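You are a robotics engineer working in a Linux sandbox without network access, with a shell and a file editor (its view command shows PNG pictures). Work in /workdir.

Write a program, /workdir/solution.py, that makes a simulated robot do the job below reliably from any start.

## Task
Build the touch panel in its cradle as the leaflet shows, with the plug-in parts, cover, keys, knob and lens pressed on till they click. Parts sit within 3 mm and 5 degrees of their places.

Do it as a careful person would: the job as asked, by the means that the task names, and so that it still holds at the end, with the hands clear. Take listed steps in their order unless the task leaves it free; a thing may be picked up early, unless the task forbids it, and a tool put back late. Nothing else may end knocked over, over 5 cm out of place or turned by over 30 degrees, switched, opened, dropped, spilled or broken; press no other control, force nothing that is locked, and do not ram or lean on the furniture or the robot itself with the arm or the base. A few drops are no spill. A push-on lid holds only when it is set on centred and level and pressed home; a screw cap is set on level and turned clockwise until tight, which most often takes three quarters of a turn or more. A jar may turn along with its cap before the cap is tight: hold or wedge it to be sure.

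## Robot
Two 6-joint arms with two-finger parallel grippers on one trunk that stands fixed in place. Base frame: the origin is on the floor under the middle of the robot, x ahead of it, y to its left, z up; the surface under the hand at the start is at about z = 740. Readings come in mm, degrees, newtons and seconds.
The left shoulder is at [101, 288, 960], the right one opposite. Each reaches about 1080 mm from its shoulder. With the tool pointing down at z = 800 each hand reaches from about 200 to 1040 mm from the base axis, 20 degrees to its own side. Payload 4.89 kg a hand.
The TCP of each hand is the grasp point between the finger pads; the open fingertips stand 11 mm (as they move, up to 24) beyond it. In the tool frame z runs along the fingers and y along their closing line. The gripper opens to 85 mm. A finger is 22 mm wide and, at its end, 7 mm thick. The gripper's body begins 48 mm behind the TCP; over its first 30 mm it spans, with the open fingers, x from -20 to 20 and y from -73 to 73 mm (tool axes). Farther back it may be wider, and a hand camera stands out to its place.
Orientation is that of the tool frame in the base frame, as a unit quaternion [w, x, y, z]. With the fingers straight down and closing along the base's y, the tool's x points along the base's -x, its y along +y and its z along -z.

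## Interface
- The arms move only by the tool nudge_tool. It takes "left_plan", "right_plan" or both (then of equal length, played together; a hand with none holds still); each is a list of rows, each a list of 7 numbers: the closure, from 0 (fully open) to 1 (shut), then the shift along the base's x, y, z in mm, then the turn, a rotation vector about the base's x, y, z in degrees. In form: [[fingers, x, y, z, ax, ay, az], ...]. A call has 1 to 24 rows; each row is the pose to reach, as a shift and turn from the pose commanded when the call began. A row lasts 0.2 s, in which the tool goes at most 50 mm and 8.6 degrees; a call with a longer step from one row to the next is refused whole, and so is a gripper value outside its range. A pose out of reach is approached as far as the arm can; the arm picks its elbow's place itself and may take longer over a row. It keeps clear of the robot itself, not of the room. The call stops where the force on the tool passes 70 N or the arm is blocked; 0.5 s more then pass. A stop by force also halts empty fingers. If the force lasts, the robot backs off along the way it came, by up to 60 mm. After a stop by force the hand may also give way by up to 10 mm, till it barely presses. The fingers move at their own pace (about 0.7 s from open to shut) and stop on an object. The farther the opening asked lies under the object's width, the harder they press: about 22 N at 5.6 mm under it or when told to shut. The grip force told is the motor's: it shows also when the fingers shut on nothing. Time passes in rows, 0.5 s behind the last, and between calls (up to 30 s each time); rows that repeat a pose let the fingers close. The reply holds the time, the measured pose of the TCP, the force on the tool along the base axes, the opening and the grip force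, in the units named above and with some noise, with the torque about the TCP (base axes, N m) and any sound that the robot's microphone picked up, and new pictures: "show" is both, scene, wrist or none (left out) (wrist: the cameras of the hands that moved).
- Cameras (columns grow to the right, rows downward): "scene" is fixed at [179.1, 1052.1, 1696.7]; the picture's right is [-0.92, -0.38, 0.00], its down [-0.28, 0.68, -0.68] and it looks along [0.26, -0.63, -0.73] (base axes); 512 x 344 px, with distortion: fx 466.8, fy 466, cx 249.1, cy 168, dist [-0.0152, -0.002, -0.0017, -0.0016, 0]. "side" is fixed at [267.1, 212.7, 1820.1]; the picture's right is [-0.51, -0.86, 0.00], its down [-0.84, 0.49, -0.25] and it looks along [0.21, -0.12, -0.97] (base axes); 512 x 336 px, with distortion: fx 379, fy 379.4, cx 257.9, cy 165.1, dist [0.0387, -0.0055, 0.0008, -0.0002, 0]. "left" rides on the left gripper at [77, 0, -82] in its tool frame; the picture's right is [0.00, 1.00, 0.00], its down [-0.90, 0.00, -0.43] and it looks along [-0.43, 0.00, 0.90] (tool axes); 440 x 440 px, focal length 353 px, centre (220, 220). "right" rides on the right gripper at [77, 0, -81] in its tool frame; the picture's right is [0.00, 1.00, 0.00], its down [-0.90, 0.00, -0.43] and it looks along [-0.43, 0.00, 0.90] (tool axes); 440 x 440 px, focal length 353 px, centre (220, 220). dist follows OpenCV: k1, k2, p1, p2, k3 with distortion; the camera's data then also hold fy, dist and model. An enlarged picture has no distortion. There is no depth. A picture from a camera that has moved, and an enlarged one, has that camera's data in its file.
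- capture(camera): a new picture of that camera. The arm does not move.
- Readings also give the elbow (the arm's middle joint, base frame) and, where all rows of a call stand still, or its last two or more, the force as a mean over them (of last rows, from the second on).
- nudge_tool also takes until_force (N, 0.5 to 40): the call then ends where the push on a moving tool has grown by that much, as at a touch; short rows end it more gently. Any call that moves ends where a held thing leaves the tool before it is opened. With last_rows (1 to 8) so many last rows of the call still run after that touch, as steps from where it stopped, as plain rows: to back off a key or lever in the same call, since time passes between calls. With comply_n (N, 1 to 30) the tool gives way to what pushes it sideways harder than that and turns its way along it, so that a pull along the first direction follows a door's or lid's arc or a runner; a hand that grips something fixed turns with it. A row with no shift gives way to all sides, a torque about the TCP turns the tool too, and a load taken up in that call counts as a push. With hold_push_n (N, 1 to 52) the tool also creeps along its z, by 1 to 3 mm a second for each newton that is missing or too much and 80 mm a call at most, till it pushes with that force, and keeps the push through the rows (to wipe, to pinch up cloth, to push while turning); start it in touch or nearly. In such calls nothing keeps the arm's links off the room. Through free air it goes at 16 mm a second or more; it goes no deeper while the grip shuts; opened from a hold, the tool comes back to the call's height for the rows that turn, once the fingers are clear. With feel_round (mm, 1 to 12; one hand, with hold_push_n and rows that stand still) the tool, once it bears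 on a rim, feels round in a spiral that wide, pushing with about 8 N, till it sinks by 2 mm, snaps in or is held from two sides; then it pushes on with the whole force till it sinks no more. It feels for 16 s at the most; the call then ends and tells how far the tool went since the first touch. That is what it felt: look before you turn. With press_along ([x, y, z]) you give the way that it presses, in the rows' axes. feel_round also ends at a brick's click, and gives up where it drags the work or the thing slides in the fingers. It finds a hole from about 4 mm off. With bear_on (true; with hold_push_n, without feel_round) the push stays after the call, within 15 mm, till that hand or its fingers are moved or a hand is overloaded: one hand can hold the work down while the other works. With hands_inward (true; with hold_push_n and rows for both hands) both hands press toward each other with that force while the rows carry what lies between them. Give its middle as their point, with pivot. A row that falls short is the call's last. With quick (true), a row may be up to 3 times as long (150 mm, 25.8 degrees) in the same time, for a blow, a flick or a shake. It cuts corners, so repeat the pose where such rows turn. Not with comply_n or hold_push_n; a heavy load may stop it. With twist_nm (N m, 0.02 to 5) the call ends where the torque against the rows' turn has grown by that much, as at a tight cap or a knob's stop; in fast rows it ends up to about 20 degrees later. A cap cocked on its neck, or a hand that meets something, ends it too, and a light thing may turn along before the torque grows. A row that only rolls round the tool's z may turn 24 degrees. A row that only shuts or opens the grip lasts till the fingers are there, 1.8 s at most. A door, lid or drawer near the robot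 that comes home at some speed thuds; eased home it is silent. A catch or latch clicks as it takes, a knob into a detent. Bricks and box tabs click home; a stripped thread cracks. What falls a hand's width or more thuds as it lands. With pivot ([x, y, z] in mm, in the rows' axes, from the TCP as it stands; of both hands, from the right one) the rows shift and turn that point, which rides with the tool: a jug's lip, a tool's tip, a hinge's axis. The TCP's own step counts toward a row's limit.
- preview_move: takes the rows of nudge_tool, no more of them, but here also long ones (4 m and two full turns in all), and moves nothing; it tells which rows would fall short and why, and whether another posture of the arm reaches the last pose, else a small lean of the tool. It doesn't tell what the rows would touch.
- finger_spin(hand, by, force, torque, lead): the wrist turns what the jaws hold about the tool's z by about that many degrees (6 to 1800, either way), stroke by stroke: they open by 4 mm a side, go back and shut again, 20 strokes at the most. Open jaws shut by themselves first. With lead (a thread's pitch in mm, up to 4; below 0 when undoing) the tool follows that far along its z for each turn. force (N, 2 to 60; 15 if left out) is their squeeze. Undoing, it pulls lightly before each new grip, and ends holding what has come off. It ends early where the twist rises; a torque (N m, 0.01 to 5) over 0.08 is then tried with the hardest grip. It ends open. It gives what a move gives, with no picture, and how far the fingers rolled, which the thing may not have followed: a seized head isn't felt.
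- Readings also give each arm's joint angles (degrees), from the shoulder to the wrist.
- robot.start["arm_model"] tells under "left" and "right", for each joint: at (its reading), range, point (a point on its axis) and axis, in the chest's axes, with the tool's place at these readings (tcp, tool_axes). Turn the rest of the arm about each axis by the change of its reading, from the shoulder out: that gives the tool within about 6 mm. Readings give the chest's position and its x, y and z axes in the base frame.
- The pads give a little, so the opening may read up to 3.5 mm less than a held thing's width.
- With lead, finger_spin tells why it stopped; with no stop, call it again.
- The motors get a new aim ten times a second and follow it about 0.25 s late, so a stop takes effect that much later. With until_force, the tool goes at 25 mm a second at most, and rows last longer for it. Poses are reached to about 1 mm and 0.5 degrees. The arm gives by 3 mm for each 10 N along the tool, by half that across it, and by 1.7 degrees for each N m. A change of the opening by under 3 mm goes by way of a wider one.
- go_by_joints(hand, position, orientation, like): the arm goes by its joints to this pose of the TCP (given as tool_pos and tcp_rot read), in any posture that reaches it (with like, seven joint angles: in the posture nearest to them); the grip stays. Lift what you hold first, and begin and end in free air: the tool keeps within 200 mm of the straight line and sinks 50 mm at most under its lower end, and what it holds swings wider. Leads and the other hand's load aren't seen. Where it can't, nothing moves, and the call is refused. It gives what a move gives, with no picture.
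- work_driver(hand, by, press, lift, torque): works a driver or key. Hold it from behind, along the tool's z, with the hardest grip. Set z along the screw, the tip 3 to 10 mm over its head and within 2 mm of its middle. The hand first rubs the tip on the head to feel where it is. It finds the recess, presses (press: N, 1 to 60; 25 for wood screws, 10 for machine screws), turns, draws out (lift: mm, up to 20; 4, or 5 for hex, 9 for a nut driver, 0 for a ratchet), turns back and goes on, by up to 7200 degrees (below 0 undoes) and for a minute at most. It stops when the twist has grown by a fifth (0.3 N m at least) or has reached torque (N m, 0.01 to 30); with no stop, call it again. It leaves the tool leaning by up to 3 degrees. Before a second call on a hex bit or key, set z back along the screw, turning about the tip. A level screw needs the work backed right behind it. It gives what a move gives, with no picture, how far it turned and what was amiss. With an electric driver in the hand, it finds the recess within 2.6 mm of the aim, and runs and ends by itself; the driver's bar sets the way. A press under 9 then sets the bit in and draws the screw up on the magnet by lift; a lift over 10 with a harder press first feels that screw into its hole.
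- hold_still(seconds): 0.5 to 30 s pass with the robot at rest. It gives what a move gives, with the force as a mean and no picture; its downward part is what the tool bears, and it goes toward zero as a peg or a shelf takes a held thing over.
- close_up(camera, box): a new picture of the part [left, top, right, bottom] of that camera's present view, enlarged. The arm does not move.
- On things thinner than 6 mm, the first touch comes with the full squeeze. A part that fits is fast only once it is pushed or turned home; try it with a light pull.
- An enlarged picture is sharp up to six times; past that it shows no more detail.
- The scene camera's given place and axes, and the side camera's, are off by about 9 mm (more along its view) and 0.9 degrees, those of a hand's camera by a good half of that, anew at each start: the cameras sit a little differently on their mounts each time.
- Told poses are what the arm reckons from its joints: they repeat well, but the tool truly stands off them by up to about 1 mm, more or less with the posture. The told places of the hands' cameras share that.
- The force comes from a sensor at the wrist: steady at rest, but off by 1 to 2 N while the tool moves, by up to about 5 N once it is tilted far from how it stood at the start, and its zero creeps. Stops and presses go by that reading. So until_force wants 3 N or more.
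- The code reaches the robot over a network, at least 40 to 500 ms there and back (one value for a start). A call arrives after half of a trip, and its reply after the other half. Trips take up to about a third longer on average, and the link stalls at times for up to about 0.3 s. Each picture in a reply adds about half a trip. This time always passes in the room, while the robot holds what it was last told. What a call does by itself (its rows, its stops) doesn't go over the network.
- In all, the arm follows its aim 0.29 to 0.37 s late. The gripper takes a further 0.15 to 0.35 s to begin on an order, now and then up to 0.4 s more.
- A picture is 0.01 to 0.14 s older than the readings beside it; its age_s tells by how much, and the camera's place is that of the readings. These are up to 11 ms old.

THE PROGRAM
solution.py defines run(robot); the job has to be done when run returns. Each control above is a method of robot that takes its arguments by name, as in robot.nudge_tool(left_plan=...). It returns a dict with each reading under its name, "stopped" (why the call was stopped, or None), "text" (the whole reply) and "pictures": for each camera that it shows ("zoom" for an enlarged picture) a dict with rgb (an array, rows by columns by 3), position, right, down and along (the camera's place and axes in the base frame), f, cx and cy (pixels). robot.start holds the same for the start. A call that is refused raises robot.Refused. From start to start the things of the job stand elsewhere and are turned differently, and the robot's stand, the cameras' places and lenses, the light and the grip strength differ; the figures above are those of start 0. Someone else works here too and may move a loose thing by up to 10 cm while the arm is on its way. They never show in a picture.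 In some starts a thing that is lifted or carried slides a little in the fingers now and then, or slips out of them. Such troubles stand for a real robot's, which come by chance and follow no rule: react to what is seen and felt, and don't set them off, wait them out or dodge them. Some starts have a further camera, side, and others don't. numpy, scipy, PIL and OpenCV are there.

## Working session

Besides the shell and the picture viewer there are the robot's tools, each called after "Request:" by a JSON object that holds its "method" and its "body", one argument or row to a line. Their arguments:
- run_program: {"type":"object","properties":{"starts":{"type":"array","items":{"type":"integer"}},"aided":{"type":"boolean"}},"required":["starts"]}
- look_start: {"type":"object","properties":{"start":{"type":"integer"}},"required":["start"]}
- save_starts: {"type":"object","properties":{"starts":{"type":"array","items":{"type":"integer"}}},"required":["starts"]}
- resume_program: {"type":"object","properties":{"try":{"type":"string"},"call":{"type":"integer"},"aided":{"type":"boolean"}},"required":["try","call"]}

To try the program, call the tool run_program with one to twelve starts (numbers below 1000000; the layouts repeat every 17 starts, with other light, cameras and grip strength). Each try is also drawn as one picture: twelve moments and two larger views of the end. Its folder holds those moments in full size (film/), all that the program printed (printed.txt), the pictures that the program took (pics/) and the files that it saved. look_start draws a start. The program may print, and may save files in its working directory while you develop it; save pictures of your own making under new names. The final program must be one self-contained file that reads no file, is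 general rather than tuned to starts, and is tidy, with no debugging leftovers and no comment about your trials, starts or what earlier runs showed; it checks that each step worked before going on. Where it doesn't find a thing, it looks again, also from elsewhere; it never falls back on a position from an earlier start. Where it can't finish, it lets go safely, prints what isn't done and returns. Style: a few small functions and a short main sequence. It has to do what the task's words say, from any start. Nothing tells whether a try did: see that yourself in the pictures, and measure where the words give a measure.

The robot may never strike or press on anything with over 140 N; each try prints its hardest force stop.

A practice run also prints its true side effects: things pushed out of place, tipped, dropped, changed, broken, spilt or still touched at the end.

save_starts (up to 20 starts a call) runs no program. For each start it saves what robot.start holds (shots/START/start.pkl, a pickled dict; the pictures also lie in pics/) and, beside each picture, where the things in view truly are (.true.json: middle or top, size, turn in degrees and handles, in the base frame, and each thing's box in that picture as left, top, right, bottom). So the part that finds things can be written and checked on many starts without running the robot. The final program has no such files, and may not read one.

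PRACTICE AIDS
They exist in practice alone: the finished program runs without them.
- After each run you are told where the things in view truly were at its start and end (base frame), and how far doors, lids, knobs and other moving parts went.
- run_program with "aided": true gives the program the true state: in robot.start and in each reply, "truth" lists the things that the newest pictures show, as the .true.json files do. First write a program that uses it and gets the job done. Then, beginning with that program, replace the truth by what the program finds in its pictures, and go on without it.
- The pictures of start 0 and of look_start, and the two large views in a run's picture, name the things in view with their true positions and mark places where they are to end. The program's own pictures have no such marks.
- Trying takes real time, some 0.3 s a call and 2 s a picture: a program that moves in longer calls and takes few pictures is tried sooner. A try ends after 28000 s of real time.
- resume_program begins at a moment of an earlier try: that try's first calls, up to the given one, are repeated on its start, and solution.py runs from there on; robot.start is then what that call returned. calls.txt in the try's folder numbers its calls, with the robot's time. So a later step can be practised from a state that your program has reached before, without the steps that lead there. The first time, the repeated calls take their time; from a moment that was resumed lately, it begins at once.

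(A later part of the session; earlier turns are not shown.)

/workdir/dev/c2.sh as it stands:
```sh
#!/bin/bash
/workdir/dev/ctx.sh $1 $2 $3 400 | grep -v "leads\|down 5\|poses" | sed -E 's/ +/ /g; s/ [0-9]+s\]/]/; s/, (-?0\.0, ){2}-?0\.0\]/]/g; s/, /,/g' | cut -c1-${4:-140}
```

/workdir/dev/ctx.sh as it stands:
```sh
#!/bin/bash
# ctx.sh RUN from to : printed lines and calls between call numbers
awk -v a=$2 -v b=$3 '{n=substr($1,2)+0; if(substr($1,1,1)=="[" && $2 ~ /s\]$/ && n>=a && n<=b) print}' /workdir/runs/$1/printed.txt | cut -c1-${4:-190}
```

Request:
{"method": "run_program", "body": {
  "starts": [4,8,12,14,16,1,10],
  "aided": true
}}

```text
start 4: the program ran to its end; ended at 2146 s after 1293 calls; force stops 0; side effects: none; picture: runs/027_start4/film.png
truly, at the start (base frame, mm): back shell middle [573.0, 318.0, 761.0], turned -90.0 degrees; circuit board middle [401.0, 355.0, 747.0], turned -109.0 degrees; spacer middle [568.0, 2.0, 751.0], turned -78.0 degrees; spacer middle [622.0, 42.0, 751.0], turned -130.0 degrees; spacer middle [468.0, 241.0, 751.0], turned -75.0 degrees; spacer middle [581.0, 43.0, 751.0], turned -31.0 degrees; display carrier middle [380.0, -135.0, 746.0], turned -90.0 degrees; display module middle [613.0, 475.0, 743.0], turned -21.0 degrees; cover glass middle [546.0, -308.0, 748.0], turned 1.0 degrees; relay middle [325.0, 215.0, 748.0], turned -28.0 degrees; relay middle [295.0, 137.0, 748.0], turned 51.0 degrees; terminal block middle [251.0, 120.0, 748.0], turned -132.0 degrees; buzzer middle [573.0, 93.0, 747.0], turned 160.0 degrees; front cover middle [508.0, -157.0, 768.0], turned -96.0 degrees; green key cap middle [213.0, -32.0, 748.0], turned 41.0 degrees; yellow key cap middle [314.0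, -26.0, 748.0], turned -56.0 degrees
truly, at the end (base frame, mm): back shell middle [460.0, 100.0, 771.0], turned -90.0 degrees; circuit board middle [460.0, 99.0, 767.0], turned -90.0 degrees; spacer middle [502.0, 28.0, 773.0], turned -32.0 degrees; spacer middle [502.0, 172.0, 773.0], turned -105.0 degrees; spacer middle [417.0, 27.0, 773.0], turned -171.0 degrees; spacer middle [418.0, 172.0, 773.0], turned -1.0 degrees; display carrier middle [460.0, 100.0, 790.0], turned -90.0 degrees; display module middle [474.0, 112.0, 790.0], turned -90.0 degrees; cover glass middle [474.0, 111.0, 795.0], turned 90.0 degrees; relay middle [479.0, 143.0, 770.0], turned -90.0 degrees; relay middle [441.0, 143.0, 770.0], turned 90.0 degrees; terminal block middle [441.0, 53.0, 770.0], turned -90.0 degrees; buzzer middle [310.0, 59.0, 747.0], turned -175.0 degrees; front cover middle [460.0, 100.0, 786.0], turned -90.0 degrees; green key cap middle [427.0, 154.0, 804.0], turned 90.0 degrees; yellow key cap middle [427.0, 124.0, 804.0], turned -90.0 degrees
0.9)]
[1283 2129s] held [([0.0, -0.1, -0.1, -0.0, -0.0, -0.0], 0.89), ([0.0, -0.1, -0.1, -0.0, -0.0, -0.0], 0.89)]
[1283 2129s] host [-0.64  0.31 -0.   -0.   -0.    0.  ] 0.6 23
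[1285 2131s] settled [ 0.14  0.02 15.28 -0.2   0.33  0.07]
[1286 2136s]    >> heard: snap
[1286 2136s] down 5 [-0.26  0.22  0.48 -0.12 -0.08  0.07] 1
[1292 2142s] CHECK knob [-0.62 -0.15 -0.57 -0.2   0.12  0.  ] 0.98 0.98
[1293 2146s] real 2515 cpu 492
================================================================================================================================================================================================================================================================================================================================================================================================================================================================================================================================================================================================================================================================================================================================================================================================================================================================================================================================================================================================================================================================================================================================================================================================================================================================================================================================================================================================================================================================================================================================================================================================================================================================================================================================================================================================================================================================================================================================================================================================================================================================================
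buzz 286 FAIL, blue 181, lens 134, knob 52
[1293] real 2515 cpu 492

start 8: the program ran to its end; ended at 2879 s after 1432 calls; force stops 0; side effects: none; picture: runs/027_start8/film.png
truly, at the start (base frame, mm): back shell middle [627.0, 366.0, 761.0], turned -89.0 degrees; circuit board middle [470.0, 487.0, 747.0], turned -54.0 degrees; spacer middle [370.0, -44.0, 751.0], turned 108.0 degrees; spacer middle [741.0, 220.0, 751.0], turned 139.0 degrees; spacer middle [478.0, 145.0, 751.0], turned 8.0 degrees; spacer middle [762.0, 123.0, 751.0], turned 145.0 degrees; display carrier middle [551.0, -98.0, 746.0], turned -78.0 degrees; display module middle [658.0, 598.0, 743.0], turned -10.0 degrees; cover glass middle [569.0, -254.0, 747.0], turned -17.0 degrees; relay middle [447.0, 140.0, 748.0], turned 79.0 degrees; relay middle [401.0, 232.0, 748.0], turned -128.0 degrees; terminal block middle [603.0, 18.0, 748.0], turned 173.0 degrees; buzzer middle [499.0, 99.0, 747.0], turned 75.0 degrees; front cover middle [712.0, -92.0, 768.0], turned -100.0 degrees; green key cap middle [453.0, 73.0, 748.0], turned -162.0 degrees; yellow key cap middle [478.0, -255.0, 748.0], turned -148.0 degrees
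truly, at the end (base frame, mm): back shell middle [610.0, 150.0, 771.0], turned -90.0 degrees; circuit board middle [610.0, 149.0, 767.0], turned -90.0 degrees; spacer middle [653.0, 77.0, 773.0], turned -160.0 degrees; spacer middle [568.0, 222.0, 773.0], turned 158.0 degrees; spacer middle [652.0, 222.0, 773.0], turned 67.0 degrees; spacer middle [568.0, 78.0, 773.0], turned -83.0 degrees; display carrier middle [610.0, 150.0, 790.0], turned -90.0 degrees; display module middle [624.0, 162.0, 790.0], turned -90.0 degrees; cover glass middle [624.0, 162.0, 795.0], turned 90.0 degrees; relay middle [610.0, 183.0, 768.0], turned -74.0 degrees; relay middle [629.0, 193.0, 770.0], turned -90.0 degrees; terminal block middle [591.0, 103.0, 770.0], turned 90.0 degrees; buzzer middle [629.0, 103.0, 769.0], turned -13.0 degrees; front cover middle [610.0, 150.0, 786.0], turned -90.0 degrees; green key cap middle [577.0, 204.0, 804.0], turned -180.0 degrees; yellow key cap middle [577.0, 174.0, 804.0], turned -89.0 degrees
s] held [([0.0, 0.0, -0.0, 0.0, -0.0, -0.0], 0.85), ([0.0, 0.0, -0.0, 0.0, -0.0, -0.0], 0.85)]
[1423 2863s] host [ 0.01  0.45 -0.    0.    0.   -0.  ] 0.33 10
[1424 2864s] settled [-0.18 -0.22 16.23  0.05  0.25  0.19]
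[1425 2868s]    >> heard: snap
[1425 2868s] down 5 [ 0.22 -0.02  0.33  0.13  0.17  0.19] 1
[1431 2874s] CHECK knob [-0.11 -0.13 -1.07 -0.21 -0.29 -0.  ] 0.96 0.96
[1432 2879s] real 3309 cpu 843
================================================================================================================================================================================================================================================================================================================================================================================================================================================================================================================================================================================================================================================================================================================================================================================================================================================================================================================================================================================================================================================================================================================================================================================================================================================================================================================================================================================================================================================================================================================================================================================================================================================================================================================================================================================================================================================================================================================================================================================================================================================================================
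buzz 157, term 85, rela 251 FAIL, spac 137, spac 168, yell 79
[1432] real 3309 cpu 843

start 12: the program ran to its end; ended at 2603 s after 1472 calls; force stops 0; side effects: none; picture: runs/027_start12/film.png
truly, at the start (base frame, mm): back shell middle [526.0, 301.0, 761.0], turned -83.0 degrees; circuit board middle [388.0, 283.0, 747.0], turned -94.0 degrees; spacer middle [318.0, 416.0, 751.0], turned -80.0 degrees; spacer middle [312.0, -69.0, 751.0], turned -134.0 degrees; spacer middle [277.0, 220.0, 751.0], turned 127.0 degrees; spacer middle [593.0, 77.0, 751.0], turned 155.0 degrees; display carrier middle [366.0, -191.0, 746.0], turned -89.0 degrees; display module middle [490.0, 450.0, 751.0], turned 0.0 degrees; cover glass middle [529.0, -346.0, 749.0], turned -1.0 degrees; relay middle [312.0, 14.0, 748.0], turned -152.0 degrees; relay middle [239.0, -181.0, 748.0], turned 57.0 degrees; terminal block middle [292.0, 65.0, 748.0], turned -130.0 degrees; buzzer middle [601.0, -9.0, 747.0], turned -21.0 degrees; front cover middle [511.0, -204.0, 768.0], turned -98.0 degrees; green key cap middle [323.0, -304.0, 748.0], turned 99.0 degrees; yellow key cap middle [249.0, -315.0, 748.0], turned -58.0 degrees
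truly, at the end (base frame, mm): back shell middle [460.0, 50.0, 771.0], turned -90.0 degrees; circuit board middle [461.0, 51.0, 767.0], turned -90.0 degrees; spacer middle [419.0, -21.0, 773.0], turned -35.0 degrees; spacer middle [419.0, 122.0, 773.0], turned 59.0 degrees; spacer middle [503.0, 123.0, 773.0], turned -130.0 degrees; display carrier middle [461.0, 51.0, 790.0], turned -90.0 degrees; display module middle [475.0, 63.0, 790.0], turned -90.0 degrees; cover glass middle [474.0, 63.0, 795.0], turned 90.0 degrees; relay middle [442.0, 95.0, 770.0], turned 90.0 degrees; relay middle [480.0, 94.0, 770.0], turned 90.0 degrees; terminal block middle [441.0, 5.0, 770.0], turned -90.0 degrees; buzzer middle [479.0, 4.0, 769.0], turned 157.0 degrees; front cover middle [460.0, 50.0, 786.0], turned -90.0 degrees; green key cap middle [427.0, 104.0, 804.0], turned 90.0 degrees; yellow key cap middle [427.0, 74.0, 804.0], turned 0.0 degrees; blue key cap middle [427.0, 44.0, 804.0], turned 0.0 degrees
60 2583s] held [([-0.0, 0.1, 0.0, 0.0, -0.0, 0.0], 0.78), ([-0.0, 0.1, 0.0, 0.0, -0.0, 0.0], 0.78)]
[1460 2583s] host [-0.01 -0.13  0.    0.   -0.    0.  ] 0.94 33
[1464 2588s] settled [ 0.53  0.12 16.02  0.08  0.27  0.11]
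[1465 2593s]    >> heard: snap
[1465 2593s] down 5 [-0.17  0.02  0.52  0.16 -0.3   0.11] 1
[1471 2599s] CHECK knob [-0.16  0.3  -0.74  0.01  0.19  0.  ] 0.99 0.99
[1472 2603s] real 2963 cpu 593
================================================================================================================================================================================================================================================================================================================================================================================================================================================================================================================================================================================================================================================================================================================================================================================================================================================================================================================================================================================================================================================================================================================================================================================================================================================================================================================================================================================================================================================================================================================================================================================================================================================================================================================================================================================================================================================================================================================================================================================================================================================================================
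buzz 136, term 224, rela 137, spac 63, blue 140, knob 75
[1472] real 2963 cpu 593

start 14: the program ran to its end; ended at 3344 s after 1409 calls; force stops 0; side effects: none; picture: runs/027_start14/film.png
truly, at the start (base frame, mm): back shell middle [734.0, 360.0, 761.0], turned -92.0 degrees; circuit board middle [586.0, 323.0, 747.0], turned 104.0 degrees; spacer middle [806.0, 13.0, 751.0], turned -163.0 degrees; spacer middle [806.0, 89.0, 751.0], turned 59.0 degrees; spacer middle [473.0, 152.0, 751.0], turned 165.0 degrees; spacer middle [802.0, 141.0, 751.0], turned -129.0 degrees; display carrier middle [528.0, -353.0, 746.0], turned 1.0 degrees; display module middle [755.0, 531.0, 749.0], turned 9.0 degrees; cover glass middle [780.0, -270.0, 746.0], turned -11.0 degrees; relay middle [541.0, 482.0, 748.0], turned -47.0 degrees; relay middle [445.0, 242.0, 748.0], turned 126.0 degrees; terminal block middle [451.0, 44.0, 748.0], turned -60.0 degrees; buzzer middle [442.0, 337.0, 747.0], turned -177.0 degrees; front cover middle [625.0, -104.0, 768.0], turned -179.0 degrees; green key cap middle [541.0, 93.0, 748.0], turned 63.0 degrees; yellow key cap middle [543.0, 42.0, 748.0], turned 163.0 degrees
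truly, at the end (base frame, mm): back shell middle [660.0, 100.0, 771.0], turned -90.0 degrees; circuit board middle [661.0, 100.0, 767.0], turned -90.0 degrees; spacer middle [703.0, 28.0, 773.0], turned -168.0 degrees; spacer middle [658.0, 109.0, 785.0], turned 61.0 degrees; spacer middle [619.0, 172.0, 773.0], turned -5.0 degrees; spacer middle [703.0, 172.0, 773.0], turned -126.0 degrees; display carrier middle [616.0, -97.0, 802.0], turned -49.0 degrees; display module middle [755.0, 531.0, 749.0], turned 9.0 degrees; cover glass middle [780.0, -270.0, 746.0], turned -11.0 degrees; relay middle [680.0, 144.0, 770.0], turned 90.0 degrees; relay middle [642.0, 144.0, 770.0], turned 91.0 degrees; terminal block middle [642.0, 54.0, 770.0], turned 89.0 degrees; buzzer middle [680.0, 54.0, 769.0], turned 27.0 degrees; front cover middle [625.0, -104.0, 768.0], turned -179.0 degrees; green key cap middle [541.0, 93.0, 748.0], turned 63.0 degrees; yellow key cap middle [543.0, 42.0, 748.0], turned 163.0 degrees
 1), (8.2, 0.17, 7, 1), (7.6, 0.16, 12, 1), (7.4, 0.16, 2, 1), (7.0, 0.15, 5, 1), (6.9, 0.15, 12, 1)]
[1404 3314s] study display carrier 0.2 (666.8 39.0 754.4 yaw -2.7 tilt 12.9) -4.4
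[1404 3314s] truth [([616.0, -97.0, 802.0], 0)]
[1408 3338s] inspect display carrier [(0.13, [663.4, -129.9])]
[1409 3344s] FAILED display carrier too long
[1409 3344s] real 3623 cpu 912
================================================================================================================================================================================================================================================================================================================================================================================================================================================================================================================================================================================================================================================================================================================================================================================================================================================================================================================================================================================================================================================================================================================================================================================================================================================================================================================================================================================================================================================================================================================================================================================================================================================================================================================================================================================================================================================================================================================================================================================================================================================================================
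buzz 134, term 100, rela 164, rela 78, spac 114, spac 79, spac 92, spac 272 FAIL, display carrier FAIL
[1409] real 3623 cpu 912

start 16: the program ran to its end; ended at 2817 s after 1409 calls; force stops 0; side effects: tp knob is still touched; picture: runs/027_start16/film.png
truly, at the start (base frame, mm): back shell middle [685.0, 401.0, 761.0], turned -98.0 degrees; circuit board middle [539.0, 383.0, 747.0], turned -91.0 degrees; spacer middle [478.0, 229.0, 751.0], turned 64.0 degrees; spacer middle [446.0, 250.0, 751.0], turned -87.0 degrees; spacer middle [495.0, 45.0, 751.0], turned 159.0 degrees; spacer middle [423.0, 197.0, 751.0], turned 46.0 degrees; display carrier middle [523.0, -92.0, 746.0], turned -88.0 degrees; display module middle [640.0, 550.0, 751.0], turned 0.0 degrees; cover glass middle [717.0, -246.0, 746.0], turned 23.0 degrees; relay middle [432.0, 105.0, 748.0], turned 47.0 degrees; relay middle [406.0, 351.0, 748.0], turned -18.0 degrees; terminal block middle [435.0, 156.0, 748.0], turned 77.0 degrees; buzzer middle [757.0, -69.0, 747.0], turned -39.0 degrees; front cover middle [667.0, -84.0, 768.0], turned -95.0 degrees; green key cap middle [481.0, 160.0, 748.0], turned 65.0 degrees; yellow key cap middle [566.0, -218.0, 748.0], turned -79.0 degrees
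truly, at the end (base frame, mm): back shell middle [610.0, 150.0, 771.0], turned -90.0 degrees; circuit board middle [610.0, 150.0, 767.0], turned -90.0 degrees; spacer middle [442.0, 35.0, 751.0], turned -156.0 degrees; spacer middle [652.0, 222.0, 773.0], turned -71.0 degrees; spacer middle [652.0, 77.0, 773.0], turned 145.0 degrees; spacer middle [568.0, 222.0, 773.0], turned -2.0 degrees; display carrier middle [610.0, 150.0, 790.0], turned -90.0 degrees; display module middle [624.0, 161.0, 790.0], turned -90.0 degrees; cover glass middle [624.0, 161.0, 795.0], turned 90.0 degrees; relay middle [591.0, 194.0, 770.0], turned 90.0 degrees; relay middle [629.0, 194.0, 770.0], turned -90.0 degrees; terminal block middle [591.0, 104.0, 770.0], turned -90.0 degrees; buzzer middle [629.0, 104.0, 769.0], turned -40.0 degrees; front cover middle [610.0, 150.0, 786.0], turned -90.0 degrees; green key cap middle [577.0, 204.0, 804.0], turned 0.0 degrees; yellow key cap middle [577.0, 174.0, 804.0], turned 0.0 degrees
1, 0.15, 84, -1), (2.8, 0.14, 82, -1), (2.4, 0.1, 89, 1)]
[1387 2777s] study knob 0.3 (359.1 -471.6 754.8 yaw -0.8 tilt 98.7) 0.5
[1387 2777s] truth []
[1408 2813s] leads knob [(0.56, [537.0, 240.0]), (0.45, [545.0, 54.0]), (0.44, [675.0, 45.0]), (0.41, [847.0, -512.0]), (0.41, [716.0, 810.0]), (0.4, [549.0, 253.0]), (0.36, [539.0, 72.0])]
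[1408 2813s] FAILED knob too long
[1409 2817s] real 3270 cpu 818
================================================================================================================================================================================================================================================================================================================================================================================================================================================================================================================================================================================================================================================================================================================================================================================================================================================================================================================================================================================================================================================================================================================================================================================================================================================================================================================================================================================================================================================================================================================================================================================================================================================================================================================================================================================================================================================================================================================================================================================================================================================================================
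term 52, spac 124, spac 278 FAIL, red  75, lens 136, knob 274 FAIL
[1409] real 3270 cpu 818

start 1: the program ran to its end; ended at 2762 s after 1195 calls; force stops 0; side effects: none; picture: runs/027_start1/film.png
truly, at the start (base frame, mm): back shell middle [703.0, 249.0, 761.0], turned -113.0 degrees; circuit board middle [515.0, 222.0, 747.0], turned -83.0 degrees; spacer middle [590.0, -242.0, 751.0], turned -37.0 degrees; spacer middle [455.0, 12.0, 751.0], turned -98.0 degrees; spacer middle [722.0, 95.0, 751.0], turned -63.0 degrees; spacer middle [469.0, 71.0, 751.0], turned -177.0 degrees; display carrier middle [431.0, -438.0, 746.0], turned 87.0 degrees; display module middle [641.0, 405.0, 751.0], turned -5.0 degrees; cover glass middle [726.0, -398.0, 746.0], turned -5.0 degrees; relay middle [604.0, 125.0, 748.0], turned -6.0 degrees; relay middle [409.0, 184.0, 748.0], turned 122.0 degrees; terminal block middle [541.0, -254.0, 748.0], turned 174.0 degrees; buzzer middle [480.0, -320.0, 747.0], turned 96.0 degrees; front cover middle [689.0, -222.0, 768.0], turned -79.0 degrees; green key cap middle [415.0, 37.0, 748.0], turned -179.0 degrees; yellow key cap middle [500.0, -171.0, 748.0], turned 85.0 degrees
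truly, at the end (base frame, mm): back shell middle [610.0, 0.0, 771.0], turned -90.0 degrees; circuit board middle [610.0, 0.0, 767.0], turned -90.0 degrees; spacer middle [652.0, 72.0, 773.0], turned -37.0 degrees; spacer middle [652.0, -73.0, 773.0], turned -148.0 degrees; spacer middle [624.0, -127.0, 746.0], turned 17.0 degrees; spacer middle [568.0, 71.0, 773.0], turned -158.0 degrees; display carrier middle [610.0, -1.0, 790.0], turned -90.0 degrees; display module middle [624.0, 11.0, 790.0], turned -90.0 degrees; cover glass middle [624.0, 11.0, 795.0], turned 90.0 degrees; relay middle [591.0, 44.0, 770.0], turned -90.0 degrees; relay middle [629.0, 44.0, 770.0], turned 90.0 degrees; terminal block middle [591.0, -46.0, 770.0], turned -91.0 degrees; buzzer middle [629.0, -46.0, 769.0], turned -177.0 degrees; front cover middle [610.0, 0.0, 786.0], turned -90.0 degrees; green key cap middle [577.0, 54.0, 804.0], turned 180.0 degrees; yellow key cap middle [577.0, 24.0, 804.0], turned 90.0 degrees
([-0.0, -0.0, -0.0, 0.0, 0.0, -0.0], 0.78), ([-0.0, -0.0, -0.0, 0.0, 0.0, -0.0], 0.78)]
[1183 2739s] host [-0.03  0.43  0.01  0.   -0.   -0.  ] 0.33 12
[1187 2745s] settled [-0.13 -0.15 15.86  0.1   0.24  0.3 ]
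[1188 2750s]    >> heard: snap
[1188 2750s] down 5 [-0.03 -0.55  0.46  0.26  0.08  0.3 ] 1
[1194 2757s] CHECK knob [-0.31  0.48 -0.5   0.04  0.04 -0.  ] 0.98 0.97
[1195 2762s] real 3031 cpu 685
================================================================================================================================================================================================================================================================================================================================================================================================================================================================================================================================================================================================================================================================================================================================================================================================================================================================================================================================================================================================================================================================================================================================================================================================================================================================================================================================================================================================================================================================================================================================================================================================================================================================================================================================================================================================================================================================================================================================================================================================================================================================================
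term 80, rela 53, spac 68, spac 258 FAIL, blue 76, lens 135, knob 75
[1195] real 3031 cpu 685

start 10: the program ran to its end; ended at 2257 s after 1194 calls; force stops 0; side effects: none; picture: runs/027_start10/film.png
truly, at the start (base frame, mm): back shell middle [635.0, 434.0, 761.0], turned -87.0 degrees; circuit board middle [480.0, 459.0, 747.0], turned -84.0 degrees; spacer middle [493.0, 43.0, 751.0], turned -125.0 degrees; spacer middle [506.0, 341.0, 751.0], turned 151.0 degrees; spacer middle [385.0, 283.0, 751.0], turned 42.0 degrees; spacer middle [719.0, 182.0, 751.0], turned -63.0 degrees; display carrier middle [445.0, -184.0, 746.0], turned 75.0 degrees; display module middle [670.0, 627.0, 748.0], turned -18.0 degrees; cover glass middle [597.0, -201.0, 749.0], turned 1.0 degrees; relay middle [345.0, 392.0, 748.0], turned 50.0 degrees; relay middle [328.0, 34.0, 748.0], turned 84.0 degrees; terminal block middle [713.0, 87.0, 748.0], turned 73.0 degrees; buzzer middle [655.0, 164.0, 747.0], turned 161.0 degrees; front cover middle [617.0, -61.0, 768.0], turned -100.0 degrees; green key cap middle [433.0, 102.0, 748.0], turned 35.0 degrees; yellow key cap middle [444.0, 1.0, 748.0], turned 172.0 degrees
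truly, at the end (base frame, mm): back shell middle [560.0, 200.0, 771.0], turned -90.0 degrees; circuit board middle [560.0, 200.0, 767.0], turned -90.0 degrees; spacer middle [517.0, 128.0, 773.0], turned -124.0 degrees; spacer middle [602.0, 271.0, 773.0], turned 136.0 degrees; spacer middle [518.0, 272.0, 773.0], turned 87.0 degrees; spacer middle [602.0, 127.0, 773.0], turned -65.0 degrees; display carrier middle [560.0, 199.0, 790.0], turned -90.0 degrees; display module middle [574.0, 211.0, 790.0], turned -90.0 degrees; cover glass middle [574.0, 211.0, 795.0], turned 90.0 degrees; relay middle [541.0, 244.0, 770.0], turned -90.0 degrees; relay middle [393.0, 146.0, 748.0], turned -150.0 degrees; terminal block middle [541.0, 154.0, 770.0], turned 90.0 degrees; buzzer middle [579.0, 154.0, 769.0], turned -11.0 degrees; front cover middle [560.0, 200.0, 786.0], turned -90.0 degrees; green key cap middle [527.0, 254.0, 804.0], turned 0.0 degrees; yellow key cap middle [527.0, 224.0, 804.0], turned -180.0 degrees
0.0, -0.0, -0.0], 0.82)]
[1185 2240s] held [([0.0, 0.0, -0.0, 0.0, -0.0, -0.0], 0.81), ([0.0, 0.0, -0.0, 0.0, -0.0, -0.0], 0.81)]
[1185 2240s] host [ 0.15  0.22 -0.   -0.    0.    0.  ] 0.9 29
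[1186 2242s] settled [ 0.05  0.22 15.25 -0.14  0.16  0.11]
[1187 2247s]    >> heard: snap
[1187 2247s] down 5 [0.05 0.52 0.55 0.02 0.16 0.11] 1
[1193 2253s] CHECK knob [-0.1  -0.61 -0.16 -0.17  0.32 -0.  ] 0.91 0.91
[1194 2257s] real 2575 cpu 490
================================================================================================================================================================================================================================================================================================================================================================================================================================================================================================================================================================================================================================================================================================================================================================================================================================================================================================================================================================================================================================================================================================================================================================================================================================================================================================================================================================================================================================================================================================================================================================================================================================================================================================================================================================================================================================================================================================================================================================================================================================================================================
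buzz 203, rela 262 FAIL, lens 140
[1194] real 2575 cpu 490
```

```bash
cd /workdir; python3 dev/ep.py 027 all | cut -c1-300
```

```text
1 termin @161 S176:0.42/70(0,z770) R . S206:0.92/0(0,z770) gr4
1 relay @269 S283:0.96/0(0,z770) gl4
1 spacer @456 S471:0.73/87(90,z746) R S491:0.76/93(90,z746) gr12 gr7 <didn't close on it> S518:0.69/85(90,z746) R S538:0.70/85(90,z746) .... S588:0.70/88(90,z746) .... S659:0.70/86(90,z746) gr9 gr36 <in the way of> S684:0.70/86(90,z746) R FAIL
1 blue k @896 . R S932:0.92/0(?) gl3
1 lens @1001 . R S1035:0.95/90(?) gr7 gr5 S1068:0.94/90(?) gr1 S1097:0.98/0(?) gr0
1 knob @1134 . R S1169:0.85/0(?) gr3
10 buzzer @157 . R . S201:0.92/180(180,z747) gl2 <in the way of> S223:0.93/180(180,z747) gl2 <in the way of> S244:0.93/180(180,z747) gl3 <in the way of> S265:0.92/180(180,z747) gl3 S294:0.93/92(90,z747) gl4 S324:0.99/0(0,z747) gl0
10 relay @386 . R S420:0.93/88(90,z746) gl10 gl2 <in the way of> S446:0.93/88(90,z746) gl10 gl5 <in the way of> S472:0.90/88(90,z746) gl10 gl5 DRAG S500:0.96/88(90,z746) gl9 gl2 S533:0.97/92(?) gl2 <in the way of> S555:0.94/92(?) gl6 <in the way of> S576:0.94/91(?) gl8 gl1 S610:0.90/90(90,z746) gl4 
10 lens @1043 . R S1077:0.91/89(?) gl10 gl1 S1110:0.92/90(?) gl2 S1141:0.99/0(?) gl0
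12 buzzer @138 . R S174:0.86/91(90,z769) gl8 gl5 S206:0.93/91(90,z747) gl4 S235:0.97/0(0,z747) gl0
12 termin @297 . R S334:0.82/89(90,z768) gl14 gl4 S367:0.92/91(90,z746) gl1 S428:0.87/90(90,z746) gl5 S458:0.97/0(0,z748) gl1
12 relay @525 . R S560:0.97/92(90,z746) gl7 gl3 S594:0.92/90(90,z746) gl2 S625:1.00/0(0,z748) gl1
12 spacer @688 S711:0.78/0(6,z775) gr3
12 blue k @1236 S1251:0.75/86(?) gl5 S1284:0.90/90(?) gr3 S1313:0.97/0(?) gr2
12 knob @1411 . R S1446:0.99/0(?) gr1
14 buzzer @140 . R S174:0.85/90(90,z781) gl4 gl4 <it slipped in> LOST . R . S235:0.98/0(0,z747) gl0
14 termin @273 . R S307:0.90/90(90,z754) gl1 S335:0.98/0(0,z748) gl1
14 relay @373 . R S407:1.00/180(180,z748) gl8 gl1 S440:1.00/180(180,z748) gl2 S469:0.92/91(90,z750) gl1 S498:0.99/0(0,z748) gl1
14 relay @544 . R S578:0.99/0(0,z770) gl4
14 spacer @615 S629:0.15/0(0,z785) R .. S669:0.66/0(0,z785) . S689:0.89/0(0,z751) gl1
14 spacer @736 S750:0.15/0(0,z773) R S770:0.77/0(0,z773) gl4
14 spacer @816 . R S859:0.91/0(180,z761) gl1
16 termin @169 S184:0.88/0(0,z770) gl7
16 spacer @326 S340:0.48/102(0,z773) R . S370:0.43/97(0,z773) .. S400:0.70/0(0,z773) S410:0.89/0(0,z751) gl0
16 spacer @601 . R S635:0.88/91(90,z746) gl4 <it slipped in> LOST S661:0.87/91(90,z746) gl1 S693:0.88/90(90,z746) gl2 FAIL
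16 red ke @937 . R S972:0.91/0(?) gl3
16 lens @1013 . R S1047:0.90/89(?) gl6 gl1 S1081:0.91/90(?) gl2 S1112:0.98/0(?) gr0
16 knob @1151 . R .......... R ........ FAIL
4 buzzer @135 . R S169:0.76/92(90,z769) gl19 gl22 DRAG S195:0.79/92(90,z769) gl21 gl10 S228:0.92/91(90,z747) gl1 S291:0.91/91(90,z747) gl1 S354:0.93/90(90,z747) gl1 FAIL
4 blue k @917 . R S953:0.88/180(?) gl2 S983:0.87/90(?) gr1 S1014:0.95/0(?) gr1 <it slipped in> LOST . R S1060:0.93/0(?) gl0
4 lens @1120 . R S1154:0.92/90(?) gl12 gl1 S1187:0.94/90(?) gr2 S1219:0.99/0(?) gr0
4 knob @1256 S1270:0.87/0(?) gl2
8 buzzer @140 . R S174:0.88/92(90,z750) gl11 gl14 <didn't close on it> S199:0.93/91(90,z750) gl16 gl12 S232:0.92/90(90,z747) gl2 S262:0.96/0(0,z747) gl0
8 termin @298 S312:0.50/0(15,z773) R . S342:0.88/16(15,z773) gl4
8 relay @410 S424:0.49/19(90,z773) R S444:0.54/90(90,z773) .... S515:0.40/94(90,z773) R ..... S606:0.41/78(90,z773) R ... FAIL
8 spacer @715 . R S749:0.87/90(90,z746) gl13 gl3 S783:0.83/90(90,z746) gl3 S813:0.87/0(0,z751) gl0
8 spacer @858 S872:0.79/89(90,z767) gl10 gl8 <didn't close on it> S897:0.76/92(90,z767) gl25 gl21 DRAG S923:0.82/89(90,z767) gl9 gl8 <didn't close on it> S949:0.79/90(90,z767) gl10 gl32 S983:0.86/0(0,z751) gl0
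8 yellow @1229 S1246:0.63/0(0,z809) R S1266:0.91/0(0,z809) gl3
```

```bash
cd /workdir; dev/c2.sh 027_start4 228 300 140 | grep -av "truth\|ref\|hover"; echo; dev/c2.sh 027_start16 693 879 140 | grep -av "truth\|ref\|hover\|held" | head -24; echo; dev/c2.sh 027_start10 201 226 140 | grep -av "truth\|ref\|held";  dev/c2.sh 027_start10 420 447 140 | grep -av "truth\|ref\|held"; dev/c2.sh 027_start10 533 556 140 | grep -av "truth\|ref\|held"
```

```text
[228] study buzzer 0.92 (277.2 91.3 746.8 yaw 4.0 tilt 90.8) 0.0
[265] grasp left 1.26 (270.1 85.3 767.2 yaw -85.4 tilt 15.0) (310.1 54.5 767.2 yaw -85.4 tilt 15.0) 14.4 0
[269] touch [-0.8 0.3 1.1 0.4 0.1 0.3]
[271] gripped 15.2 14.4 [-0.67 0.38 0.22 0.38 0.06 0.33]
[275] held [([-0.1,-0.0,0.4],1.0),([-0.1,-0.0,0.4],1.0)]
[277] held [([-0.1,-0.0,0.5],1.0),([-0.1,-0.0,0.5],1.0)]
[291] study buzzer 0.91 (317.4 60.1 746.5 yaw 5.3 tilt 90.6) -0.3

[693] study spacer 0.88 (473.4 46.5 745.2 yaw -42.4 tilt 89.9) -1.0
[697] grasp left 2.08 (496.0 23.2 763.6 yaw -45.8 tilt 54.9) (443.4 53.9 772.6 yaw -90.0 tilt 35.0) 12 0
[701] touch [-0. -0.1 0.6 0.1 0.1 -0.1]
[703] gripped 11.2 12 [-0.03 -0.09 -0.5 0.25 0.21 -0.16]
[714] FAILED spacer too long
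[714] ===== display carrier
[717] inspect display carrier [(0.92,[523.1,-92.0])]
[718] grasp left 0.37 (490.0 -88.2 768.7 yaw -87.9 tilt 0.0) (577.4 155.3 812.0 yaw -89.8 tilt 0.0) 14 0
[722] gripped 13.9 14 [ 0.16 0.29 -0. -0.01 0.32 0.16]
[730] host [ 0.41 -0.32 -0. 0. 0. -0.05] 0.69 80
[733] settled [-0.21 0.02 15.15 -0.16 0.07 -0.24]
[740] CHECK display carrier [-0.02 -0.53 0.08 0.08 -0.12 -0.26] 0.92 0.57
[740] ===== display module
[743] inspect display module [(0.67,[642.2,548.6])]
[752] study display module 0.89 (640.1 550.4 748.7 yaw 0.1 tilt 0.0) 8.5
[753] grasp left 0.52 (640.1 550.4 769.3 yaw 0.1 tilt 0.0) (624.4 161.8 807.6 yaw -90.1 tilt 0.0) 54 0
[758] gripped 54.1 54 [ 0.13 -0.11 -0.4 0. -0.11 0.07]
[766] host [-0.24 0.02 -0.08 0. -0. -0.03] 0.82 441
[769] settled [ 0.06 -0.33 15.47 0.17 -0.08 0.15]
[776] CHECK display module [-0.71 -0.37 0.9 -0.03 -0.02 0.16] 0.95 0.89
[776] ===== cover glass
[780] inspect cover glass [(0.73,[718.1,-247.3])]
[789] study cover glass 0.78 (716.5 -246.3 745.5 yaw 22.3 tilt 5.3) 0.5
[790] grasp right 0.31 (718.2 -246.3 763.7 yaw 22.3 tilt 5.3) (624.3 161.6 812.4 yaw 89.7 tilt 0.1) 54 0

[201] study buzzer 0.92 (572.8 79.1 754.3 yaw -32.3 tilt 179.9) -0.2
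[205] grasp left 1.93 (563.5 64.3 766.7 yaw 57.7 tilt 34.9) (492.4 -4.2 764.5 yaw 60.0 tilt 55.0) 14 0
[208] hover [-0.42 -0.16 -0.01 0. -0. 0. ] 0.99 0.78
[209] touch [ 0.3 0. -5.6 0.2 0.1 0.1]
[210] SETBACK something is in the way of the fingers
[223] study buzzer 0.93 (572.9 78.9 754.3 yaw 168.3 tilt 179.9) -0.3
[420] study relay 0.93 (687.3 191.4 746.0 yaw 98.5 tilt 88.3) -0.6
[424] grasp left 10.22 (714.2 195.3 763.7 yaw 9.0 tilt 53.3) (691.1 331.4 767.8 yaw -0.0 tilt 35.0) 20 0
[428] grasp left 1.55 (694.9 190.5 768.0 yaw -81.4 tilt 5.7) (479.8 -62.1 768.0 yaw -81.4 tilt 5.7) 16 0
[432] hover [ 0. 0.4 0.01 -0. -0. 0.21] 0.97 0.97
[433] touch [ -1. -0.1 -18. -0.3 -0. -0.4]
[434] SETBACK something is in the way of the fingers
[446] study relay 0.93 (687.3 191.3 746.3 yaw 98.4 tilt 88.4) -0.3
[533] study relay 0.97 (473.9 -65.1 746.5 yaw 127.6 tilt 91.7) -0.5
[537] grasp left 2.42 (496.0 -48.0 762.9 yaw 37.2 tilt 56.7) (447.3 54.9 767.5 yaw -0.0 tilt 35.0) 20 0
[540] hover [-0.36 0.06 0.04 0. -0. 0.12] 0.84 0.84
[541] touch [ -0.3 0.1 -18.6 -0.1 -0.3 0.1]
[542] SETBACK something is in the way of the fingers
[555] study relay 0.94 (473.9 -65.2 746.4 yaw 127.5 tilt 91.8) -0.8
```

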